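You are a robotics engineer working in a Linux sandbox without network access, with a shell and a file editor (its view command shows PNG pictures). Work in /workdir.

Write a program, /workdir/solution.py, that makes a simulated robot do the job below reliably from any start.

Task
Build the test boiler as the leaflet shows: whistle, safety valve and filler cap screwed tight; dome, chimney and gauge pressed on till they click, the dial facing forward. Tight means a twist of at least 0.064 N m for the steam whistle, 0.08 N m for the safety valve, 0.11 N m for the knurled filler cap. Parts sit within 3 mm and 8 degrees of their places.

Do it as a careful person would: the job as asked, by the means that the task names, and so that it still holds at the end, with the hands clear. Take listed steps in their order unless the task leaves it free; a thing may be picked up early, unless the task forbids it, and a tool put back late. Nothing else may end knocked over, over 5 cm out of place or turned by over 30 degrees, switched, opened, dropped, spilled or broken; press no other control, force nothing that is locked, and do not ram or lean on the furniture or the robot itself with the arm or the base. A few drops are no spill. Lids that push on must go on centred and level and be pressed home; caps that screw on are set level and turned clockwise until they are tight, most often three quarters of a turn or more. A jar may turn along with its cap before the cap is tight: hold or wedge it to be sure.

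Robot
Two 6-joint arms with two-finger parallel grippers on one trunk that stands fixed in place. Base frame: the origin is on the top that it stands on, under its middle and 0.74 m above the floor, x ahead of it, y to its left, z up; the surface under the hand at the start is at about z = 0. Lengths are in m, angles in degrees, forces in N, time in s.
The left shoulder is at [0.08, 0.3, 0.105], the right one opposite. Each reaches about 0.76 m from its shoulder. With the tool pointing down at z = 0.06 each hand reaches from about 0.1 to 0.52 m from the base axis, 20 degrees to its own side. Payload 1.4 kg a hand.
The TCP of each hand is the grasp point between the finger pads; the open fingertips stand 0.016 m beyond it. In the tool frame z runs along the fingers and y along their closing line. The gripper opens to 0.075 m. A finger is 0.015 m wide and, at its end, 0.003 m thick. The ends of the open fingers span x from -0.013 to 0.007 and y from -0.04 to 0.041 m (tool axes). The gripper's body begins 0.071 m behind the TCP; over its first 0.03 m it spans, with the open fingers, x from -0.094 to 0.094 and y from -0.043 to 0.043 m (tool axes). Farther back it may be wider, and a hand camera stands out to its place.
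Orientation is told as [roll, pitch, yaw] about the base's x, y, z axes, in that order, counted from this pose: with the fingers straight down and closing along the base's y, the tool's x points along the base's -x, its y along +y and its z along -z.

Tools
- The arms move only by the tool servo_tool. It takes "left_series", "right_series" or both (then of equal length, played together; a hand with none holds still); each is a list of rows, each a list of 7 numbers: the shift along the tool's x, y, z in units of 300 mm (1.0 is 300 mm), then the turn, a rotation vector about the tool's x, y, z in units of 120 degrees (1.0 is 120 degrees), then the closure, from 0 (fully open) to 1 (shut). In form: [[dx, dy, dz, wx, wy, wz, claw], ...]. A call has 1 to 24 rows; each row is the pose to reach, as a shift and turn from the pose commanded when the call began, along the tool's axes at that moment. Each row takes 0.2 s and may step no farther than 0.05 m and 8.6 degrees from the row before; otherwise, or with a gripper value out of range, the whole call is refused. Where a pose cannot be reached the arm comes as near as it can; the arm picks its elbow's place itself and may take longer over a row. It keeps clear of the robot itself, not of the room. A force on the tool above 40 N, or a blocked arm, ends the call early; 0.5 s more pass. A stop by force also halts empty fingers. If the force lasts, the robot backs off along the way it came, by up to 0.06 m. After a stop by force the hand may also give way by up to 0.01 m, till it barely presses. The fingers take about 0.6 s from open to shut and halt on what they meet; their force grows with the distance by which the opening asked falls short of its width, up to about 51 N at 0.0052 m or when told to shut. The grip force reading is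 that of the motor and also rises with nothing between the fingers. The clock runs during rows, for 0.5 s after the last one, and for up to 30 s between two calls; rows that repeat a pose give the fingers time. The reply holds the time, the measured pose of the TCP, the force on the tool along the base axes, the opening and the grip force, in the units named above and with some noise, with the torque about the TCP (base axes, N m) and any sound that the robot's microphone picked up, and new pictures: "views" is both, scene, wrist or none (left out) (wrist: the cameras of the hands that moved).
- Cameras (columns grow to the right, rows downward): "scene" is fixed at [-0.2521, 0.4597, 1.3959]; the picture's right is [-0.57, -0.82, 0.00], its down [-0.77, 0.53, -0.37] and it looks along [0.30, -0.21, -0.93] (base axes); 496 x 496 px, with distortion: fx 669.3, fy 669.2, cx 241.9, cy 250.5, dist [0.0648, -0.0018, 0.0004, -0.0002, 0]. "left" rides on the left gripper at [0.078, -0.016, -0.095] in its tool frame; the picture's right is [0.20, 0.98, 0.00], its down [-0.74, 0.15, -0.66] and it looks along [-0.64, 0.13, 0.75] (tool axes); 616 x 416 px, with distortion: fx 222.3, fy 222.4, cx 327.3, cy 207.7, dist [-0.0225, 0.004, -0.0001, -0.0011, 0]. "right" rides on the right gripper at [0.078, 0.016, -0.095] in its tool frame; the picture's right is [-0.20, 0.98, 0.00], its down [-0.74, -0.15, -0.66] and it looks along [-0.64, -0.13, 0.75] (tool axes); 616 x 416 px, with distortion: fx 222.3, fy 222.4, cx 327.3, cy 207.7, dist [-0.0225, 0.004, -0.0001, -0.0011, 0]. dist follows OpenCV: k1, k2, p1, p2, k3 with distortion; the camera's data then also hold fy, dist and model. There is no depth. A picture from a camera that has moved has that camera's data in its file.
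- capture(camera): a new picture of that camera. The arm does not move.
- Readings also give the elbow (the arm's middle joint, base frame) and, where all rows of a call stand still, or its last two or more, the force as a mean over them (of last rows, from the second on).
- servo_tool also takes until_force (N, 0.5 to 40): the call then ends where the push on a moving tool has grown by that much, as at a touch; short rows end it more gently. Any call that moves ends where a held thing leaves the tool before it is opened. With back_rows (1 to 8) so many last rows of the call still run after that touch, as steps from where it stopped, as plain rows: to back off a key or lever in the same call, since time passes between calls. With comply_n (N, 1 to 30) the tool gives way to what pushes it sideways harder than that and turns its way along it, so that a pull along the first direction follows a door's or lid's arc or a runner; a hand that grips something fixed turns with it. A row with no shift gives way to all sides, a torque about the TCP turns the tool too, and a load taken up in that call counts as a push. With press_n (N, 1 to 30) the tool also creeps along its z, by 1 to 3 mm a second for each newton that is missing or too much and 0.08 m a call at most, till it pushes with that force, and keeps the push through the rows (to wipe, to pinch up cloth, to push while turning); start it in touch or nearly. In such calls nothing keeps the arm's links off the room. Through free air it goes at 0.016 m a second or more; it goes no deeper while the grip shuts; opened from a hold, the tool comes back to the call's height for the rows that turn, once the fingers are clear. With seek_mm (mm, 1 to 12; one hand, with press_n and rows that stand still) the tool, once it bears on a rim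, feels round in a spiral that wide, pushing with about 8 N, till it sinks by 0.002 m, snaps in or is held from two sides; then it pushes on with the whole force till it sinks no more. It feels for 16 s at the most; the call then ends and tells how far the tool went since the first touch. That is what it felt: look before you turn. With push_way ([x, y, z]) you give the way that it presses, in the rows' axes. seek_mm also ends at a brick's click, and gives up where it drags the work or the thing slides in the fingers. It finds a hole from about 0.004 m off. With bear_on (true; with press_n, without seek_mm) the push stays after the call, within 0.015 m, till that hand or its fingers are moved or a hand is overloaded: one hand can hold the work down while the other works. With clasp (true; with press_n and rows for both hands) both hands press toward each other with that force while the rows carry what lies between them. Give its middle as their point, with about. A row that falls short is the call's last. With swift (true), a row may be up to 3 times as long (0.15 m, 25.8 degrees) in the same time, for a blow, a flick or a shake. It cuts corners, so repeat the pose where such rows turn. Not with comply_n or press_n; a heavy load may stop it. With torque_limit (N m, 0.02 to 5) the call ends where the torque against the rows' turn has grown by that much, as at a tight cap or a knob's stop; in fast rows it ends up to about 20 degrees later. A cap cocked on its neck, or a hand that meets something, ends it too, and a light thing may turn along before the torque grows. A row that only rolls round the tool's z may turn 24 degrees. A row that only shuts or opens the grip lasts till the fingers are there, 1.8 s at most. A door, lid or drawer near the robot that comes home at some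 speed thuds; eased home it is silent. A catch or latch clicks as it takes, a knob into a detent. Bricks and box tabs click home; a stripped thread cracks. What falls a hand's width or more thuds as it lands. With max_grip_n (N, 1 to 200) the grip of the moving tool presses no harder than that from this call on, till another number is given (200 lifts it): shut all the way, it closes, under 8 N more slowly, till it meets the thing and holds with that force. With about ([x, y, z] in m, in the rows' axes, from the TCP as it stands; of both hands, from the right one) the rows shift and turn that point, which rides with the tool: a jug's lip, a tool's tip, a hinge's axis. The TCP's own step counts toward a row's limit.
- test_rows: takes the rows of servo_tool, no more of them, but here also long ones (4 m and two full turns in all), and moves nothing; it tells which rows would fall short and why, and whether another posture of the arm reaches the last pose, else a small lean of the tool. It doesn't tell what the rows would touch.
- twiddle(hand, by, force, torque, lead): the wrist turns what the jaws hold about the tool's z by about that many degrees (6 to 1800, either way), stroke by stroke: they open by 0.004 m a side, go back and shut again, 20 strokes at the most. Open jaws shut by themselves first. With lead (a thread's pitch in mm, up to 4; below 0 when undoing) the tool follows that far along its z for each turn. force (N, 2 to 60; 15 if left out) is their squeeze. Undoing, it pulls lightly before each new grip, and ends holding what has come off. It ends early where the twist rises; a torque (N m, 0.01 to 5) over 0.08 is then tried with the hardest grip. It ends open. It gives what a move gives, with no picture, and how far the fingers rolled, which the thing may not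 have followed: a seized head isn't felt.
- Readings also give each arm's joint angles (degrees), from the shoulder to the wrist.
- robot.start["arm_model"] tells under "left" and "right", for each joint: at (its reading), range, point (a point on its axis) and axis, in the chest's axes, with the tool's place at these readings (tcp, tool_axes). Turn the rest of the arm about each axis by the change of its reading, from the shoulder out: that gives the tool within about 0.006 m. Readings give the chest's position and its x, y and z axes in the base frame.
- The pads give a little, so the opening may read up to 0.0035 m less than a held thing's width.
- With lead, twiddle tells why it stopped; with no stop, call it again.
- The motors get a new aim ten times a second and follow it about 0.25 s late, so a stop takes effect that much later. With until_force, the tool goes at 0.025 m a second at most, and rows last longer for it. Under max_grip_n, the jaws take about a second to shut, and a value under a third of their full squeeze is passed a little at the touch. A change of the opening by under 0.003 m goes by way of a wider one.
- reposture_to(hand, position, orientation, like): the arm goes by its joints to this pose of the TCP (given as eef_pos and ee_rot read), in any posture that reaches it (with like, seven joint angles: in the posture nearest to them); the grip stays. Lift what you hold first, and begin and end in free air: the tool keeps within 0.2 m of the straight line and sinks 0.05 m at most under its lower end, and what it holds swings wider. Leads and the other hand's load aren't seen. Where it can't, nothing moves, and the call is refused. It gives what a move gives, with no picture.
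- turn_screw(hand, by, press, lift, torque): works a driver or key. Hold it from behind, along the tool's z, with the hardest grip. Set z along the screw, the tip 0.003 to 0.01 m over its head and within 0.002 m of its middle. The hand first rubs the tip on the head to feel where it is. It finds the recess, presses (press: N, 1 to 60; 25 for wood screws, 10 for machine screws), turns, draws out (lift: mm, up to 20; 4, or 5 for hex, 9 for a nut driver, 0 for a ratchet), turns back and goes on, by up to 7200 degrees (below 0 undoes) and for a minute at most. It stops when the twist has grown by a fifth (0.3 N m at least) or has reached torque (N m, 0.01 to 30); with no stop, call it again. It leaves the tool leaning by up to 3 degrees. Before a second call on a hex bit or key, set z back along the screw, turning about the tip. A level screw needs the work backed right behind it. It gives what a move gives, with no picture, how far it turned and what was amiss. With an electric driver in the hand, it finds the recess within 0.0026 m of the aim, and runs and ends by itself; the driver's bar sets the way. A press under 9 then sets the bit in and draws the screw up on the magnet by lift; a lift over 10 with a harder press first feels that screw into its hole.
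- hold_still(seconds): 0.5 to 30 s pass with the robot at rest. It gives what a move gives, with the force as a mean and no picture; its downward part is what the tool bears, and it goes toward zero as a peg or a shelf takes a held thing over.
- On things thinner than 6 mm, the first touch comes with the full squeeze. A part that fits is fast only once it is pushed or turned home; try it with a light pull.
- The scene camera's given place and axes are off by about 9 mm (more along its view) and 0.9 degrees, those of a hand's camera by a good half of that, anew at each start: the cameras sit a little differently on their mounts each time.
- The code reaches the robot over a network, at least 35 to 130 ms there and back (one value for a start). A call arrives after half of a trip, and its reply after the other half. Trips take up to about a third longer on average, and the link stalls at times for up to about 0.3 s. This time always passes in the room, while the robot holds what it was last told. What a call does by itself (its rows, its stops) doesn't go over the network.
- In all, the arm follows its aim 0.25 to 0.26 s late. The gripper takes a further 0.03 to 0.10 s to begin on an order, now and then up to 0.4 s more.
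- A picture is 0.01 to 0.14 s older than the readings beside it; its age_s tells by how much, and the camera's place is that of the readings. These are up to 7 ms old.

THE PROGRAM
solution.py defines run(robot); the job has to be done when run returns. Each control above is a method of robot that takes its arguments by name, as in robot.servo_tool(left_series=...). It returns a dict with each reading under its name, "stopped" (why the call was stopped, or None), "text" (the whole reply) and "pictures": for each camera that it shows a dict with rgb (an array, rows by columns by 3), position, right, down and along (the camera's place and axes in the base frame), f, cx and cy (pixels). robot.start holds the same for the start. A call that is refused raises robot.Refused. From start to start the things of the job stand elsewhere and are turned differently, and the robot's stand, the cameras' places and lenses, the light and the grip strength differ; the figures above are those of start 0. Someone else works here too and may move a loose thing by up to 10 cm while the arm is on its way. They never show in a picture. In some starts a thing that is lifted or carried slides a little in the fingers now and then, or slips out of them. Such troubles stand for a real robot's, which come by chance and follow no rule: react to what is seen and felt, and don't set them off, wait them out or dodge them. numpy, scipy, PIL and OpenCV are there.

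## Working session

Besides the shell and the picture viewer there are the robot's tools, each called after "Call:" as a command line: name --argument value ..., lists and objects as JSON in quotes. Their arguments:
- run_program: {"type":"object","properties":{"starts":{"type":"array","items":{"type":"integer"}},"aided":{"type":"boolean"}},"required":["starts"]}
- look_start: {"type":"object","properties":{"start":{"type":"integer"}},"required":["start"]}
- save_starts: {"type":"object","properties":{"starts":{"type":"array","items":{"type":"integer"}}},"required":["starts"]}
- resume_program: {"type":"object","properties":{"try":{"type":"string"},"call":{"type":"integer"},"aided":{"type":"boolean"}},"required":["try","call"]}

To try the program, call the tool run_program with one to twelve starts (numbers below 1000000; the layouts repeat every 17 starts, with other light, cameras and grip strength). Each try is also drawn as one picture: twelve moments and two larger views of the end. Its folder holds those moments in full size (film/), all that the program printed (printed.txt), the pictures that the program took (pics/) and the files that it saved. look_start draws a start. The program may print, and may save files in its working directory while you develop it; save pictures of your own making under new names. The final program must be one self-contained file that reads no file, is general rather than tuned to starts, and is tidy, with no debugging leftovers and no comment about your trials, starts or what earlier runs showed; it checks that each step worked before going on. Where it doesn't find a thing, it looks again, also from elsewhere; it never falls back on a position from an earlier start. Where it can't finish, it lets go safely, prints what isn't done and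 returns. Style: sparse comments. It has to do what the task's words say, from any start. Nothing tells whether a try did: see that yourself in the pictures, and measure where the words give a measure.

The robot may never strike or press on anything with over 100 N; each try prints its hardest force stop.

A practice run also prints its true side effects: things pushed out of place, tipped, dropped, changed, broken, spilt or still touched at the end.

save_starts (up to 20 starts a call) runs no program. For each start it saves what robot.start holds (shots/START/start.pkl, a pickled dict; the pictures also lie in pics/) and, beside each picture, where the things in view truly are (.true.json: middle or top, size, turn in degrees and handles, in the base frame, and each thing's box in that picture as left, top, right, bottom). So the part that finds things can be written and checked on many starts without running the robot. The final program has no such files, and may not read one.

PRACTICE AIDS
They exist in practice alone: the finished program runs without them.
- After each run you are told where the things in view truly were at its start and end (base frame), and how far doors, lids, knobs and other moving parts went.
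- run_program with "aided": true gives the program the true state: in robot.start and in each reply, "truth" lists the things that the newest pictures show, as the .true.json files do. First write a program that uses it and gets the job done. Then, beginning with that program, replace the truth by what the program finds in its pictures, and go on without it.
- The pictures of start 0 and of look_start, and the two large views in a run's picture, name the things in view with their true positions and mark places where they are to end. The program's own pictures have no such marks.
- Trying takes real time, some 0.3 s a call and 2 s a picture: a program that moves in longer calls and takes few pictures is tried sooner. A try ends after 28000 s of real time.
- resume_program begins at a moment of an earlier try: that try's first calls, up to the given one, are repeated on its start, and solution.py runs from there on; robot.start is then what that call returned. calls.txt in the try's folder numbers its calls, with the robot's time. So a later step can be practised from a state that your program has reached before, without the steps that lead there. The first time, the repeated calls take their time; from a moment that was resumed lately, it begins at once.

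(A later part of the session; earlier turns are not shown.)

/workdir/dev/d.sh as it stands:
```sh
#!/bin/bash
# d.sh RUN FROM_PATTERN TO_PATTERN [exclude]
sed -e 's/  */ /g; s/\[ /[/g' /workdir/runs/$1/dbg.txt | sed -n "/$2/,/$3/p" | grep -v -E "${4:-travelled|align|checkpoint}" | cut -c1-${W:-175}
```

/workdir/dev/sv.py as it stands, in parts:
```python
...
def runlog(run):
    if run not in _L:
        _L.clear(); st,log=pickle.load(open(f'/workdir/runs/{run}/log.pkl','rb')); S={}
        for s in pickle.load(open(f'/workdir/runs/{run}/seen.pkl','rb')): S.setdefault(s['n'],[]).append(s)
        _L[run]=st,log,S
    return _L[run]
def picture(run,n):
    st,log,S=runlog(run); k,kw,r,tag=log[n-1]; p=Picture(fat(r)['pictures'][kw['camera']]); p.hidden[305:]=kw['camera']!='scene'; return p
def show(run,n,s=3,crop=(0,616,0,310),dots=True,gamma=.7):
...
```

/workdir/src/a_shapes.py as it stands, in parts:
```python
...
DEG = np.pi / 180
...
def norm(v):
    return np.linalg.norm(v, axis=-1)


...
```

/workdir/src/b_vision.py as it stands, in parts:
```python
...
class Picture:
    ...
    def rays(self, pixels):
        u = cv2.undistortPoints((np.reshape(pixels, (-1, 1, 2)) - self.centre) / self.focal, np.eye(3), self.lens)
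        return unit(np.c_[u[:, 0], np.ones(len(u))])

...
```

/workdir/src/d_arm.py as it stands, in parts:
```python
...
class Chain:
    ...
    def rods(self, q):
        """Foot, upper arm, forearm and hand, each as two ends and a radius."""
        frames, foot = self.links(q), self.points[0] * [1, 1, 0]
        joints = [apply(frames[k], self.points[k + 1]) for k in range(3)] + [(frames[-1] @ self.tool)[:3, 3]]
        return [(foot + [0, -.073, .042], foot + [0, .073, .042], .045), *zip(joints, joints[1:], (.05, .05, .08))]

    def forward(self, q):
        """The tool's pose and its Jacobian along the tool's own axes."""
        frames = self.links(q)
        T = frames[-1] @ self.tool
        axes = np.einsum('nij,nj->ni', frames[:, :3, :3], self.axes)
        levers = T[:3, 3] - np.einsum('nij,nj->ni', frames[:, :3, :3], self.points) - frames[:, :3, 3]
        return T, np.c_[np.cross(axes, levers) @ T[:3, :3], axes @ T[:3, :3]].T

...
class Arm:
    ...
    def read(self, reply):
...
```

```bash
cd /workdir
W=170 dev/d.sh 032_start92 PLAN.gauge '$^' 'travelled|checkpoint' | head -70
```

```text
n570 t1230 r g28.1 F[-1 -1 -2] PLAN gauge [0. 0. 40.1 0. 180. 0. ] 0 relay
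n575 t1244 r g30.1 F[0 0 1] sight [0.51 n183 s0.1 g0.01] [-6.41 -3.03 42.14 -0.43 -0.61 1.04] err[-10.5 1.5 0.2] tilt0
n577 t1247 r g30.1 F[0 0 2] sight [0.53 n206 s0.3 g-0.00] [0.81 -0.76 16.41 -0.03 -0.04 0.1 ] err[-10.6 1.6 0.2] tilt0
n579 t1249 r g30.1 F[0 0 1] sight [0.55 n220 s0.2 g-0.02] [-0.34 0.06 0.11 -0.05 -0.18 -0.02] err[-10.6 1.6 0.2] tilt0
n581 t1250 r g11.0 F[1 1 4] held [0.50 n178 s1.0] [-0.57 0.25 0.15 0.18 -0.24 0.08] err[-10.5 1.6 0.2] tilt0 swell 0.006
n583 t1253 r g11.0 F[-2 0 -2] lifted [0.49 n176 s0.4 g0.01] [-0.57 0.25 0.15 0.18 -0.24 0.08] err[-8.5 3.1 1.6] tilt1
n593 t1267 r g30.1 F[0 0 -2] PLAN gauge [5.42 -1.91 38.48 111.07 -116.4 -40.43] 0 
n598 t1276 r g49.2 F[-2 2 -2] sight [0.63 n298 s0.7 g0.00] [37.76 -40.18 37.44 -0.45 -0.05 -0.08] err[-8.8 1.6 -0.3] tilt0
n601 t1283 r g49.2 F[1 0 1] sight [0.61 n339 s0.9 g-0.00] [4.24 -8.07 12.53 0.69 0.48 -0.16] err[-8.8 1.6 -0.5] tilt0
n603 t1284 r g49.2 F[1 0 1] sight [0.61 n365 s0.7 g-0.00] [0.56 -0.67 0.62 -0.17 0.42 0.14] err[-8.8 1.6 -0.4] tilt0
n605 t1286 r g30.6 F[1 0 4] held [0.62 n358 s0.9] [0.7 -0.12 0.39 -0.18 0.05 0.02] err[-8.9 1. -0.3] tilt0 swell 0.008
n607 t1289 r g30.6 F[-1 -1 -2] lifted [0.64 n358 s0.6 g0.00] [0.7 -0.12 0.39 -0.18 0.05 0.02] err[-7.5 1.4 -0.3] tilt0
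 lead firebox 0.40 [178. -204. -91.] ev 0.12 45/736
 lead firebox 0.40 [178. -205. 89.] ev 0.15 48/576
 lead firebox 0.31 [182. -260. -98.] ev -1.00 23/883
 lead firebox 0.31 [182. -260. 82.] ev -1.00 25/688
 lead firebox 0.26 [141. -260. -98.] ev -1.00 10/399
 lead firebox 0.26 [140. -259. 89.] ev 0.02 49/67
n610 t1292 r g30.6 F[1 -2 3] look [0.50 n729 s1.0] [0.47 n760 s2.9] [0.62 n362 s0.9 g0.01] off [10.62 45.82 55.61 2.54 -6.73 -1.84] err[-8. 1. -0.4] tilt7 hand [0.74 -0.1
n612 t1303 r g30.6 F[1 0 2] look [0.20 n1231 s1.0 BAD] [0.19 n1164 s1.0] [0.63 n361 s1.0 g0.01] off [-1.22 10.57 15.85 -0.4 0.07 -0.29] err[-0.4 0.2 -1.8] tilt1 hand [0.7
n612 t1303 r g30.6 F[1 0 2] TROUBLE the firebox is not where it was
 lead firebox 0.34 [180. -263. -95.] ev -1.00 19/661
 lead firebox 0.34 [180. -263. 85.] ev -1.00 18/463
 lead firebox 0.32 [138. -168. 88.] ev -1.00 13/300
 lead firebox 0.32 [138. -168. -92.] ev -1.00 24/234
 lead firebox 0.32 [178. -177. -91.] ev -0.14 43/576 8/531
 lead firebox 0.32 [178. -176. 90.] ev 0.07 49/490 21/358
 lead firebox 0.28 [137. -209. -90.] ev -1.00 22/189
 lead firebox 0.28 [137. -209. 90.] ev -1.00 14/368
 lead firebox 0.34 [180. -263. -96.] ev -1.00 19/662
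 lead firebox 0.34 [180. -263. 84.] ev -1.00 23/465
 lead firebox 0.32 [179. -176. -90.] ev -0.21 43/576 7/535 27/784
 lead firebox 0.32 [178. -175. 90.] ev 0.12 48/492 20/362 39/574
 lead firebox 0.32 [139. -167. 88.] ev -1.00 12/301
 lead firebox 0.32 [139. -167. -92.] ev -1.00 24/234
 lead firebox 0.28 [137. -208. -90.] ev -1.00 13/321
 lead firebox 0.28 [137. -208. 90.] ev -1.00 14/368
 lead firebox 0.34 [180. -263. -95.] ev -1.00 20/722
 lead firebox 0.34 [180. -263. 85.] ev -1.00 18/466
 lead firebox 0.32 [178. -177. -90.] ev 0.03 43/576 8/503 28/773 56/426
 lead firebox 0.32 [178. -176. 90.] ev 0.38 49/491 20/359 40/565 60/383
 lead firebox 0.32 [138. -167. 88.] ev -1.00 13/301
 lead firebox 0.32 [138. -167. -92.] ev -1.00 23/237
 lead firebox 0.30 [179. -135. -93.] ev -1.00 27/537
 lead firebox 0.30 [178. -141. 89.] ev -0.18 39/457 3/282 32/693 27/604
n636 t1373 r g49.4 F[-1 2 -1] PLAN gauge [0. 0. 40.1 0. 180. 0. ] 0 
n641 t1380 r g30.6 F[1 -4 1] sight [0.60 n184 s0.3 g0.01] [-0.54 -0.94 44.47 0.11 -0.72 -0.43] err[-9.3 1.4 -0.1] tilt0
n643 t1382 r g30.6 F[0 0 2] sight [0.58 n206 s1.2 g0.03] [1.38 0.26 15.7 -0.06 -0.38 -0.01] err[-9.4 1.5 0.2] tilt0
n645 t1384 r g30.6 F[0 0 2] sight [0.55 n220 s0.3 g-0.01] [-0.74 1.67 0.35 0.02 0.07 -0.02] err[-9.5 1.6 0.2] tilt0
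n647 t1390 r g30.6 F[0 2 0] sight [0.56 n220 s2.1 g0.03] [-1.46 -0.35 0.16 0.02 -0.22 -0.12] err[-9.4 1.5 0.1] tilt0
n649 t1392 r g11.1 F[-1 1 0] held [0.52 n176 s1.1] [-1.6 0.21 0.35 0.25 -0.14 0.14] err[-8.6 1.6 -0. ] tilt0 swell 0.007
n651 t1394 r g11.1 F[-2 -1 -3] lifted [0.53 n175 s0.4 g0.01] [-1.6 0.21 0.35 0.25 -0.14 0.14] err[-8.8 2. 0.2] tilt0
 lead firebox 0.22 [188. -51. -98.] ev -1.00 25/325
 lead firebox 0.22 [188. -51. 82.] ev -1.00 23/296
 lead firebox 0.19 [106. -69. 176.] ev -1.00 10/834
 lead firebox 0.19 [106. -69. -4.] ev -1.00 8/1065
 lead firebox 0.16 [180. -101. -106.] ev -1.00 21/348
 lead firebox 0.16 [180. -101. 74.] ev -1.00 23/306
n656 t1404 r g11.1 F[-2 -3 -2] look [0.34 n353 s1.8] [0.16 n330 s3.5 BAD] [0.50 n175 s0.5 g0.01] off [-0.64 -3. 59.06 0.45 0.1 -0.61] err[-7. 1. 0.4] tilt1 hand [-1.6 0.2
n658 t1414 r g11.1 F[1 2 1] look [0.41 n354 s0.7] [0.16 n324 s3.3 BAD] [0.48 n175 s0.5 g0.01] off [0.63 -0.6 26.48 0.5 0.56 0.03] err[-7.4 1.4 0.7] tilt1 hand [-1.6 0.21 
n660 t1416 r g11.1 F[0 0 1] look [0.44 n254 s1.0] [0.16 n318 s3.2 BAD] [0.43 n175 s0.6 g0.03] off [-1.22 0.26 8.33 0.41 0.97 0.15] err[-6.4 0.7 0.7] tilt1 hand [-1.6 0.21
n662 t1421 r g11.1 F[0 -2 -2] look [0.46 n257 s0.7] [0.09 n314 s0.5 BAD] [0.45 n175 s0.6 g0.01] off [-0.66 -1.39 9.76 -0.47 -0.33 -0.04] err[-7. 0.7 1.2] tilt0 hand [-1.6
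n662 t1421 r g11.1 F[0 -2 -2] align [1.06 1.25 1.27 0.15 -0.24 0.05]
n664 t1428 r g11.1 F[1 -1 -1] look [0.44 n255 s1.1] [0.16 n320 s4.2 BAD] [0.45 n174 s0.5 g0.01] off [0.51 -0.83 10.03 -0.39 -0.51 0.27] err[-6.6 0.8 0.5] tilt0 hand [-1.6
n664 t1428 r g11.1 F[1 -1 -1] align [-0.1 0.68 1. 0.08 -0.06 -0.26]
n665 t1430 r g11.1 F[-1 -1 0] dipped [0. 0.] [-0.9 -0.78 1.68 0.42 1.09 0.15] [0.2136, -0.0588, 0.0966] []
n666 t1430 r g11.1 F[-1 -1 0] true err[-6.3 1. 1.1] tilt2
n667 t1432 r g11.1 F[0 1 2] press [3.47 3.94 -22.7 2.33 1. 0.2 ] [-0.08 -0.01 -0.02] []
n668 t1434 r g11.1 F[2 1 10] press [6.75 5.04 -39.73 3.25 1.39 0.26] [0.02 -0.03 0.01] []
n669 t1436 r g11.1 F[1 0 20] press [7.13 5.78 -40.64 3.34 1.4 0.36] [0.09 -0.04 -0.05] []
```

```bash
cd /workdir; cat > /tmp/v1.py <<'EOF'
exec(open('/workdir/dev/sv.py').read())
a=show('032_start92',612,2,dots=False); b=show('032_start92',612,2); cv2.imwrite('/workdir/v/a.png',np.vstack([a,b]))
EOF
OMP_NUM_THREADS=1 python3 /tmp/v1.py; for s in 78 79 80 90; do W=150 dev/d.sh 032_start$s PLAN.gauge '$^' 'travelled|checkpoint|lead|sight|held|lifted' | head -9; echo; done
```

```text
n582 t1204 r g29.0 F[-2 -2 -2] PLAN gauge [0. 0. 40.1 0. 180. 0. ] 0 relay
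n605 t1240 r g30.3 F[0 0 -2] PLAN gauge [4.47 -0. 39.15 114.04 -114.04 -24.24] 0 
n622 t1270 r g31.0 F[0 -2 0] look [0.32 n1011 s1.3] [0.54 n1209 s1.6] [0.64 n314 s0.4 g0.01] off [12.24 17.01 56.31 14.17 -12.51 -5.42] err[-0.3 -0.2 
n624 t1280 r g31.0 F[-2 0 -2] look [0.20 n1076 s0.9 BAD] [0.58 n994 s1.4] [0.66 n314 s0.5 g0.00] off [-0.21 1. 18.49 -0.04 -3.08 -0.55] err[-0.1 0.4 -
n624 t1280 r g31.0 F[-2 0 -2] TROUBLE the firebox is not where it was
n643 t1323 r g49.0 F[-1 1 -2] PLAN gauge [4.47 -0. 39.15 114.04 -114.04 -24.24] 0 
n660 t1347 r g30.6 F[0 -1 0] look [0.30 n1060 s1.2] [0.55 n1195 s1.2] [0.63 n313 s0.7 g0.01] off [13.53 12.92 49.55 11.84 -15.22 -5.24] err[-0.5 0.5 -
n662 t1358 r g30.6 F[-2 1 -2] look [0.20 n1078 s1.2 BAD] [0.58 n999 s1.3] [0.67 n313 s0.8 g0.00] off [0.16 1.7 18.56 -0.06 -2.96 -0.76] err[-0.4 -0. -
n662 t1358 r g30.6 F[-2 1 -2] TROUBLE the firebox is not where it was

n648 t1460 r g28.4 F[-2 -2 -2] PLAN gauge [5.42 -1.91 38.48 111.07 -116.4 -40.43] 0 
n669 t1497 r g30.5 F[1 -2 0] look [0.37 n730 s1.9] [0.33 n894 s3.2] [0.54 n338 s0.5 g-0.00] off [15.43 37.32 54.98 5.57 -6.63 -3.5 ] err[13.5 0.5 0. ]
n671 t1509 r g30.5 F[1 -1 1] look [0.08 n1157 s1.3 BAD] [0.03 n1145 s1.2 BAD] [0.52 n336 s0.7 g0.01] off [2.29 1.37 18.56 2.84 -3.38 -1.49] err[-0.9 0
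n671 t1509 r g30.5 F[1 -1 1] TROUBLE the firebox is not where it was
 GIVING UP the firebox is not to be found

n599 t1251 r g28.8 F[0 -1 -2] PLAN gauge [4.41 -1.91 39. 115.46 -119.84 -35.3 ] 0 
n623 t1298 r g30.5 F[1 -2 1] look [0.52 n603 s0.6] [0.47 n772 s1.0] [0.66 n324 s0.8 g0.00] off [10.7 42.1 56.99 5.08 -6.08 -3.76] err[5.2 5.5 -0.2] ti
n625 t1310 r g30.5 F[-3 0 -2] look [0.08 n1089 s0.4 BAD] [0.19 n1130 s0.9] [0.68 n325 s0.6 g0.01] off [-1.22 0.15 17.89 -0.36 -2.53 -0.6 ] err[-0.9 0.
n625 t1310 r g30.5 F[-3 0 -2] TROUBLE the firebox is not where it was
n648 t1365 r g48.7 F[2 -5 1] PLAN gauge [4.41 -1.91 39. 115.46 -119.84 -35.3 ] 0 
n666 t1392 r g30.7 F[1 -3 1] look [0.47 n425 s0.8] [0.46 n625 s1.3] [0.62 n326 s0.6 g0.02] off [9.44 52.23 65.41 6.41 -6.47 -3.21] err[6. 5.7 -0.8] ti
n669 t1406 r g30.7 F[0 2 -1] look [0.12 n1132 s0.9 BAD] [0.20 n1106 s0.8] [0.65 n327 s0.4 g0.01] off [-2.43 4.68 19.04 -0.35 0.18 0.09] err[-0.3 0.4 -
n669 t1406 r g30.7 F[0 2 -1] TROUBLE the firebox is not where it was
n687 t1451 r g48.6 F[1 -4 0] PLAN gauge [4.41 -1.91 39. 115.46 -119.84 -35.3 ] 0 

n557 t1221 r g29.1 F[-1 -2 -2] PLAN gauge [4.47 -0. 39.15 114.04 -114.04 -24.24] 0 
n575 t1256 r g30.6 F[0 -2 1] look [0.41 n1109 s0.5] [0.53 n1058 s2.0] [0.70 n316 s0.7 g-0.00] off [12.09 16.8 56.96 11.64 -14.31 -4.33] err[-0.6 0.6 -
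n577 t1268 r g30.6 F[-1 1 -1] look [0.19 n1143 s2.1 BAD] [0.59 n1087 s2.1] [0.73 n315 s0.6 g0.00] off [6.52 2.49 18.14 2.2 -3.95 -0.9 ] err[-0.5 0. -1
n577 t1268 r g30.6 F[-1 1 -1] TROUBLE the firebox is not where it was
n595 t1308 r g48.5 F[1 -4 0] PLAN gauge [4.47 -0. 39.15 114.04 -114.04 -24.24] 0 
n613 t1338 r g30.3 F[0 -1 2] look [0.37 n1137 s0.9] [0.58 n1155 s1.8] [0.67 n311 s0.4 g0.00] off [11.78 11.15 56.42 11.1 -15.09 -4.6 ] err[-0. 0.2 -1.
n615 t1350 r g30.3 F[-1 1 -1] look [0.18 n1160 s0.9 BAD] [0.58 n1107 s0.8] [0.73 n310 s0.4 g-0.00] off [7.72 2.48 18.16 2.19 -4.35 -0.95] err[-0.5 -0.
n615 t1350 r g30.3 F[-1 1 -1] TROUBLE the firebox is not where it was
n633 t1392 r g48.5 F[2 -4 1] PLAN gauge [4.47 -0. 39.15 114.04 -114.04 -24.24] 0 
```

View /workdir/v/a.png

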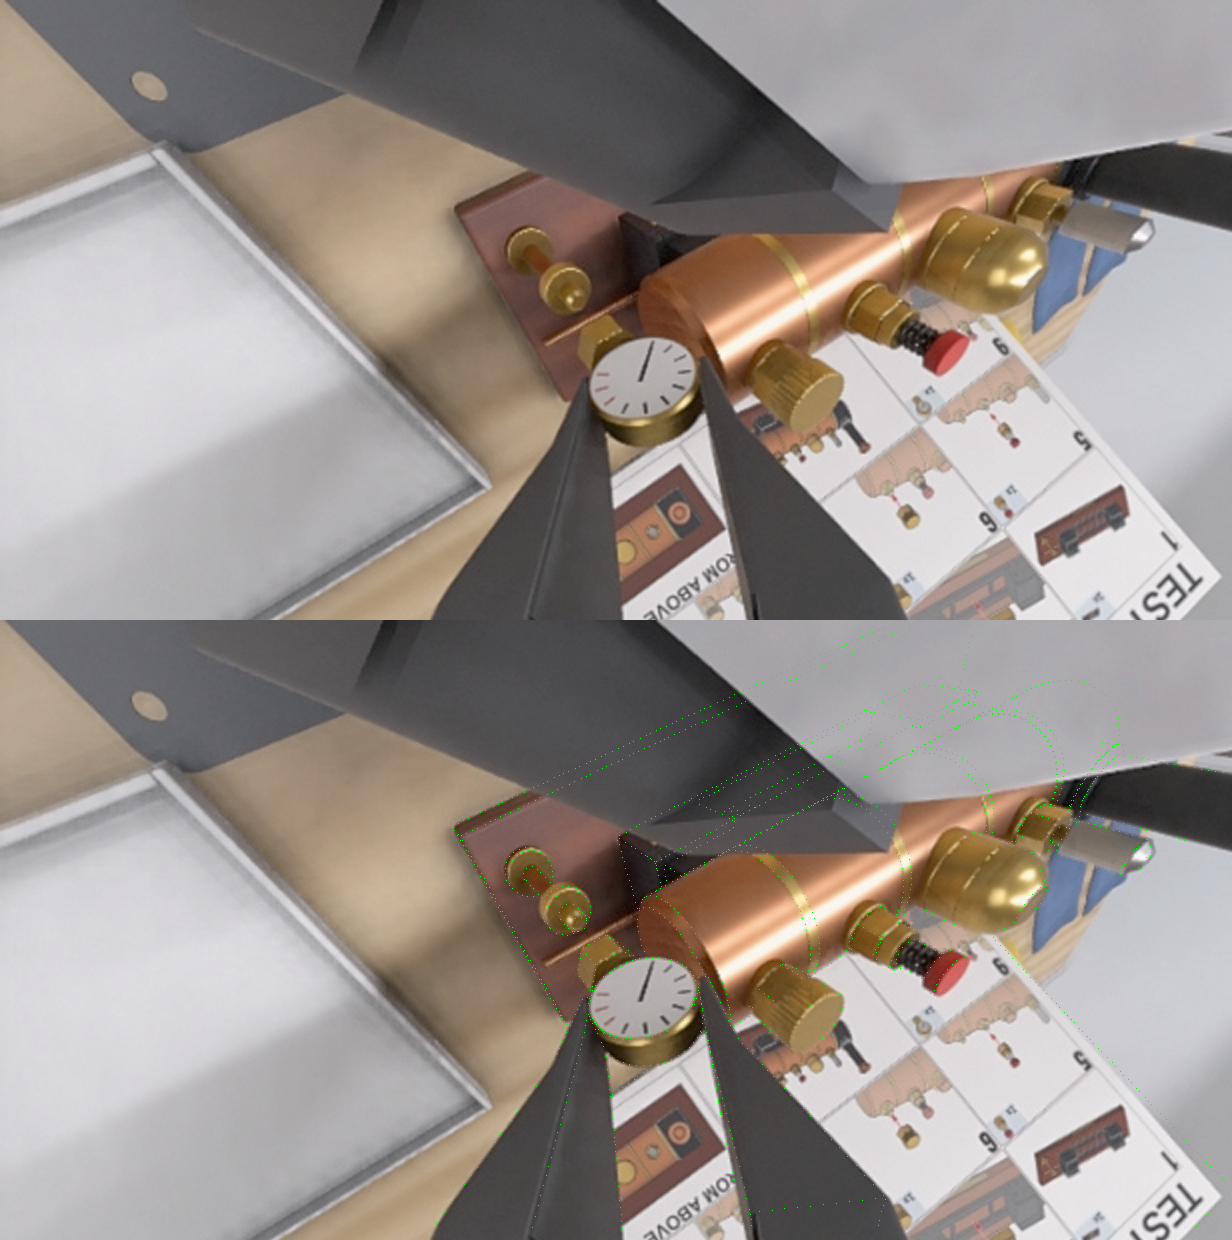

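```bash
cd /workdir; cat > /tmp/v1.py <<'EOF'
exec(open('/workdir/dev/sv.py').read())
def pics(run,n,s=1):
    st,log,S=runlog(run); v=S[n][-1]; ch=Chain(st,v['arm']); q=v['q']; pic=picture(run,n)
    cam=ch.forward(q)[0]@v['local']; im=cv2.resize((255*(pic.rgb[...,::-1]/255.)**.7).astype(np.uint8),None,fx=s,fy=s)
    px=np.mgrid[:310*s,:616*s].reshape(2,-1).T[:,::-1]/s; rays=pic.rays(px)@cam[:3,:3].T; eye=cam[:3,3]
    for (a,b,r),c in zip(ch.rods(q)[:2],((0,0,255),(0,255,0))):
        d=np.min([np.where(((p-eye)@rays.T)>0,norm(np.cross(rays,p-eye)),9) for p in np.linspace(a,b,30)],0).reshape(310*s,-1)
        for rr in (r,):
            cs,_=cv2.findContours((d<rr).astype(np.uint8),cv2.RETR_LIST,cv2.CHAIN_APPROX_NONE); cv2.drawContours(im,cs,-1,c,1)
    return im[:310*s]
ims=[pics('032_start92',610),pics('032_start92',612),pics('032_start78',622),pics('032_start78',624),pics('032_start79',669),pics('032_start79',671),pics('032_start80',625),pics('032_start90',577)]
cv2.imwrite('/workdir/v/a.png',np.vstack([np.hstack(ims[i:i+2]) for i in range(0,8,2)]))
st,log,S=runlog('032_start90'); ch=Chain(st,'right'); print(ch.points,ch.axes,ch.zero/DEG)
EOF
OMP_NUM_THREADS=1 python3 /tmp/v1.py
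```

```text
[[ 0.06 -0.3   0.06]
 [ 0.06 -0.32  0.1 ]
 [ 0.07 -0.33  0.37]
 [ 0.11 -0.58  0.36]
 [ 0.12 -0.61  0.28]
 [ 0.11 -0.57  0.25]] [[ 0.    0.    1.  ]
 [ 0.98  0.19  0.  ]
 [ 0.98  0.19  0.  ]
 [ 0.98  0.19  0.  ]
 [-0.19  0.98  0.02]
 [-0.01  0.02 -1.  ]] [-79.19   1.94 104.83  74.36  90.13 -77.79]
```

View /workdir/v/a.png

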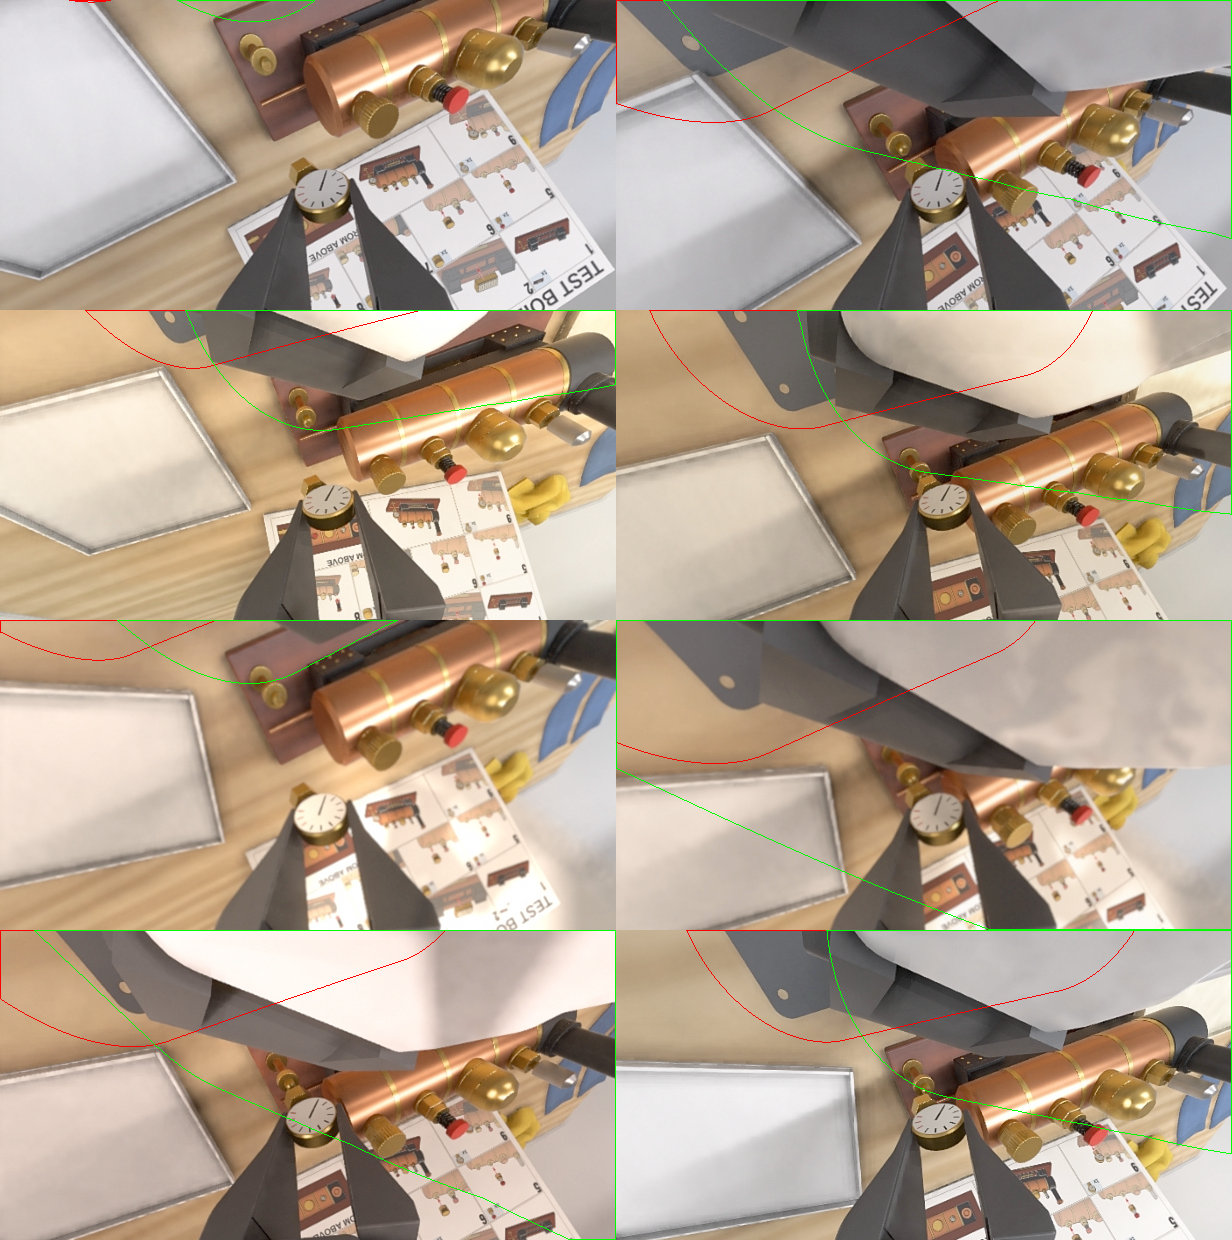

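```bash
cd /workdir; W=190 dev/d.sh 032_start87 PLAN.burner PLAN.whistle 'travelled|checkpoint|align|corner|edge|side|level|dipped|true|sounded' | cut -d' ' -f1,2,4- | head -60; echo; W=170 dev/d.sh 032_start92 PLAN.barrel PLAN.whistle 'travelled|checkpoint|align|corner|edge|side|level' | cut -d' ' -f1,2,4- | head -24
```

```text
n29 t17 g75.2 F[0 0 -4] PLAN burner [0. 0. 25. 180. -0. 0.] 180 
 lead 0.38 [198. 498. -90.] ev 0.14 34/1192
 lead 0.38 [196. 495. 91.] ev 0.02 23/1176
 lead 0.34 [200. 457. -90.] ev 0.02 22/1183
 lead 0.34 [198. 454. 90.] ev 0.00 21/1141
 lead 0.31 [199. 412. -90.] ev 0.01 21/1217
 lead 0.31 [200. 413. 90.] ev 0.04 25/1146
 lead 0.43 [124. 450. -90.] ev 0.28 48/667
 lead 0.17 [75. 410. -89.] ev -1.00 15/751
 lead 0.17 [74. 435. -88.] ev -1.00 17/723
n37 t73 g47.9 F[0 0 2] sight [0.50 n669 s1.0 g-0.00] [1.43 -1.26 39.61 0.58 -0.76 0.27] err[-9.3 4.5 0.9] tilt0
n39 t88 g47.9 F[0 0 2] sight [0.49 n715 s1.7 g0.01] [0.1 -1.25 14.92 0.14 0.18 0.27] err[-9.1 4.7 0.8] tilt0
n41 t90 g47.9 F[0 0 1] sight [0.44 n736 s2.3 g0.02] [-1.51 0.43 -0.06 -0.18 -0.42 0.22] err[-8.8 4.7 0.8] tilt0
n43 t96 g47.9 F[0 0 0] sight [0.45 n733 s1.5 g-0.00] [-2.81 0.47 -1.2 -0.25 -0.51 0.02] err[-8.5 5.2 0.8] tilt0
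n45 t99 g29.4 F[0 0 1] held [0.51 n656 s1.0] [-2.51 0.09 -1.45 -0.01 -0.88 0.09] err[-8.4 5.3 0.9] tilt0 swell 0.011
n46 t102 g0.2 F[0 -2 -1] STOP ['stopped in row 10 (left hand): the held thing left the tool; the commanded pose is now the measured one']
n46 t102 g0.2 F[0 -2 -1] TROUBLE the burner has slipped out of the fingers
 lead 0.35 [345. 591. 162.] ev -1.00 11/462
 lead 0.28 [128. 453. -90.] ev 0.56 46/639 51/451
 lead 0.27 [330. 602. 150.] ev -1.00 13/434
n53 t113 g47.5 F[-1 1 -2] PLAN burner [0. 0. 25. 180. -0. 0.] 180 
 lead 0.33 [199. 458. -90.] ev 0.05 26/1063
 lead 0.33 [199. 458. 90.] ev 0.06 27/1126
 lead 0.31 [198. 501. -90.] ev 0.23 43/1063
 lead 0.31 [200. 503. 90.] ev 0.09 29/1081
 lead 0.30 [199. 415. -90.] ev 0.03 24/1119
 lead 0.30 [199. 413. 90.] ev 0.07 27/1049
 lead 0.31 [128. 453. -90.] ev 0.26 47/641
 lead 0.17 [115. 441. 180.] ev 0.05 26/679
 lead 0.17 [74. 411. -88.] ev -1.00 14/735
n57 t119 g47.5 F[0 0 2] sight [0.47 n641 s0.2 g-0.00] [0.25 0.49 51.18 -0.08 -0.22 -0.45] err[-6.5 5.4 0.9] tilt0
n59 t132 g47.5 F[1 0 2] sight [0.48 n705 s1.6 g0.01] [-0.44 -0.07 15.87 -0.09 -0.02 -0.33] err[-6.8 5.6 0.7] tilt0
n61 t135 g47.5 F[1 0 2] sight [0.47 n735 s1.3 g0.01] [-1.28 -0.26 0.18 -0.1 0.08 -0.48] err[-6.7 5.9 0.5] tilt0
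n63 t137 g29.6 F[0 -1 4] held [0.48 n660 s0.7] [-1.57 0.1 -0.35 0.07 -0.05 -0.14] err[-6.9 6. 0.4] tilt0 swell 0.012
n65 t140 g29.6 F[0 0 -2] lifted [0.45 n659 s1.2 g-0.01] [-1.57 0.1 -0.35 0.07 -0.05 -0.14] err[-6.1 5.9 -0.6] tilt0
n70 t152 g29.6 F[1 -3 0] look [0.64 n1057 s0.3] [0.55 n660 s1.6 g0.02] off [-0.21 0.29 27.86 0.46 -0.36 0.56] err[-0.2 -0.3 -1.1] tilt1 hand [-1.57 0.1 -0.35 0.07 -0.06 -0.14]
n72 t154 g29.6 F[1 0 0] look [0.65 n1054 s1.7] [0.55 n660 s1.5 g0.01] off [0.58 0.65 25.18 0.06 -0.04 0. ] err[0.4 -0.4 -0.8] tilt1 hand [-1.55 0.1 -0.37 0.07 -0.06 -0.14]
n74 t156 g29.6 F[0 1 0] look [0.62 n1054 s2.0] [0.55 n660 s1.6 g0.02] off [-0.01 0.03 9.6 0.07 -0.08 0.06] err[-0. -1. -0.4] tilt1 hand [-1.53 0.1 -0.41 0.07 -0.06 -0.14]
n77 t164 g29.6 F[0 0 -1] look [0.64 n1034 s1.6] [0.54 n661 s1.4 g0.01] off [-5.83 -5.68 8.9 -1.31 1.4 0.01] err[0.5 -0.6 -1.1] tilt2 hand [-1.53 0.1 -0.4 0.07 -0.05 -0.14]
n82 t171 g29.6 F[-2 1 -2] look [0.61 n1209 s2.1] [0.55 n661 s1.8 g0.05] off [3.09 -1.61 12.63 9.3 -5.11 -0.35] err[-0.1 -0.6 -0.5] tilt10 hand [-1.35 0.07 -0.6 0.07 -0.05 -0.14]
n88 t185 g29.6 F[3 -1 2] look [0.61 n1001 s1.5] [0.55 n603 s1.6 g0.08] off [0.02 -0.61 -0.09 -0.3 0.06 -0.06] err[0.6 -1. -1.1] tilt2 hand [-1.33 0.07 -0.63 0.07 -0.06 -0.13]
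n91 t190 g37.4 F[1 0 -2] look [0.62 n1169 s1.9] [0.64 n597 s1.9 g0.03] off [0.26 -0.31 -0.04 0.01 0. 0.01] err[0.3 0.3 -0. ] tilt0 hand 
 TRUE [0.185, 0.205, 0.02] yaw 90.0 tilt 0 z [0.012, 0.028] | firebox [0.185, 0.195, 0.03] yaw -90.0 tilt 0 z [0.0, 0.06] |
n92 t190 g37.4 F[1 0 -2] PLAN barrel [0. 1.55 40.76 162. -0. -0. ] 0 
 lead 0.42 [200. 500. -90.] ev 0.20 40/1295
 lead 0.42 [201. 499. 90.] ev 0.07 28/1349
 lead 0.34 [201. 586. -90.] ev -1.00 20/1252
 lead 0.34 [201. 586. 90.] ev -1.00 20/1210
 lead 0.32 [198. 545. -90.] ev 0.08 28/1432
 lead 0.32 [199. 543. 90.] ev 0.02 23/1463
n98 t202 g74.2 F[-2 -4 -2] sight [0.41 n1296 s0.4 g-0.00] [-1.37 -19.71 74.75 -1.08 -0.11 -0.24] err[-6.6 4.6 1. ] tilt0
n100 t214 g74.2 F[1 0 2] sight [0.39 n1383 s2.2 g0.01] [-0.92 -4.71 14.73 -0.08 -0.3 0.17] err[-6.8 4.6 1. ] tilt0
n102 t218 g74.2 F[0 -1 1] sight [0.42 n1265 s2.4 g0.01] [0.78 -0.24 0.44 0.02 0.3 -0.01] err[-6.8 4.6 1. ] tilt0
n104 t222 g55.5 F[1 0 5] held [0.42 n1188 s1.5] [0.76 -0.21 0.22 0.45 0.42 0.03] err[-6.8 4.7 1. ] tilt0 swell -0.001
n105 t225 g0.0 F[1 0 -1] STOP ['stopped in row 10 (left hand): the held thing left the tool; the commanded pose is now the measured one']
n105 t225 g0.0 F[1 0 -1] TROUBLE the barrel has slipped out of the fingers
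 lead 0.51 [200. 500. -89.] ev 0.43 44/1404 41/1268
 lead 0.51 [201. 497. 91.] ev 0.09 23/1425 27/1348
n112 t237 g74.6 F[3 1 2] PLAN barrel [0. 1.55 40.76 162. -0. -0. ] 0 
 lead 0.47 [200. 500. -89.] ev 0.20 40/1264

n69 t125 g37.4 F[-1 0 -2] PLAN barrel [0. 0. 41. 180. -0. 0.] 0 
 lead 0.49 [188. 91. -95.] ev 0.23 43/1312
 lead 0.49 [188. 90. 85.] ev 0.06 26/1343
 lead 0.44 [193. 137. -95.] ev 0.07 27/1458
 lead 0.44 [192. 134. 85.] ev 0.01 21/1469
 lead 0.33 [197. 183. -95.] ev 0.01 22/1255
 lead 0.33 [197. 181. 85.] ev 0.01 21/1260
n74 t132 g74.1 F[-2 -5 -2] sight [0.45 n1315 s0.4 g-0.00] [4.34 4.77 72.68 -3.06 3.7 0.41] err[-8.5 1.5 1.1] tilt0
n76 t144 g74.1 F[2 3 1] sight [0.38 n1375 s2.7 g0.02] [0.25 -2.02 17.8 -0.43 -0.08 0.08] err[-8.7 1.5 1.1] tilt0
n78 t147 g74.1 F[1 1 2] sight [0.37 n1227 s1.9 g0.02] [0.85 -2.34 2.25 0.04 0.07 0.05] err[-8.7 1.4 1.1] tilt0
n80 t150 g74.1 F[1 1 2] sight [0.36 n1185 s0.9 g0.19 JOLT] [0.83 -0.9 -0.43 -0.1 0.2 -0. ] err[-6.8 1.2 1.2] tilt0
n82 t152 g55.7 F[0 -1 3] held [0.34 n1179 s0.7] [0.88 0.01 -0.9 -0.2 -0.02 0.02] err[-7.3 1.2 1.1] tilt0 swell -0.002
n83 t156 g20.5 F[-1 -4 0] TROUBLE the barrel has slipped out of the fingers
 lead 0.63 [192. 93. -93.] ev 0.33 33/1473 41/1437
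 lead 0.63 [187. 94. 86.] ev -1.00 19/1507
 lead 0.45 [192. 135. -91.] ev -1.00 17/1566
 lead 0.45 [192. 135. 89.] ev -1.00 14/1565
n92 t165 g74.7 F[0 1 -2] PLAN barrel [0. 0. 41. 180. -0. 0.] 0 
 lead 0.47 [191. 94. -93.] ev 0.23 44/1312
 lead 0.47 [191. 95. 87.] ev 0.09 29/1333
 lead 0.36 [194. 139. -93.] ev 0.06 26/1497
 lead 0.36 [193. 143. 86.] ev -1.00 20/1515
 lead 0.33 [196. 185. -93.] ev 0.00 21/1280
 lead 0.33 [194. 186. 89.] ev -1.00 20/1287
```

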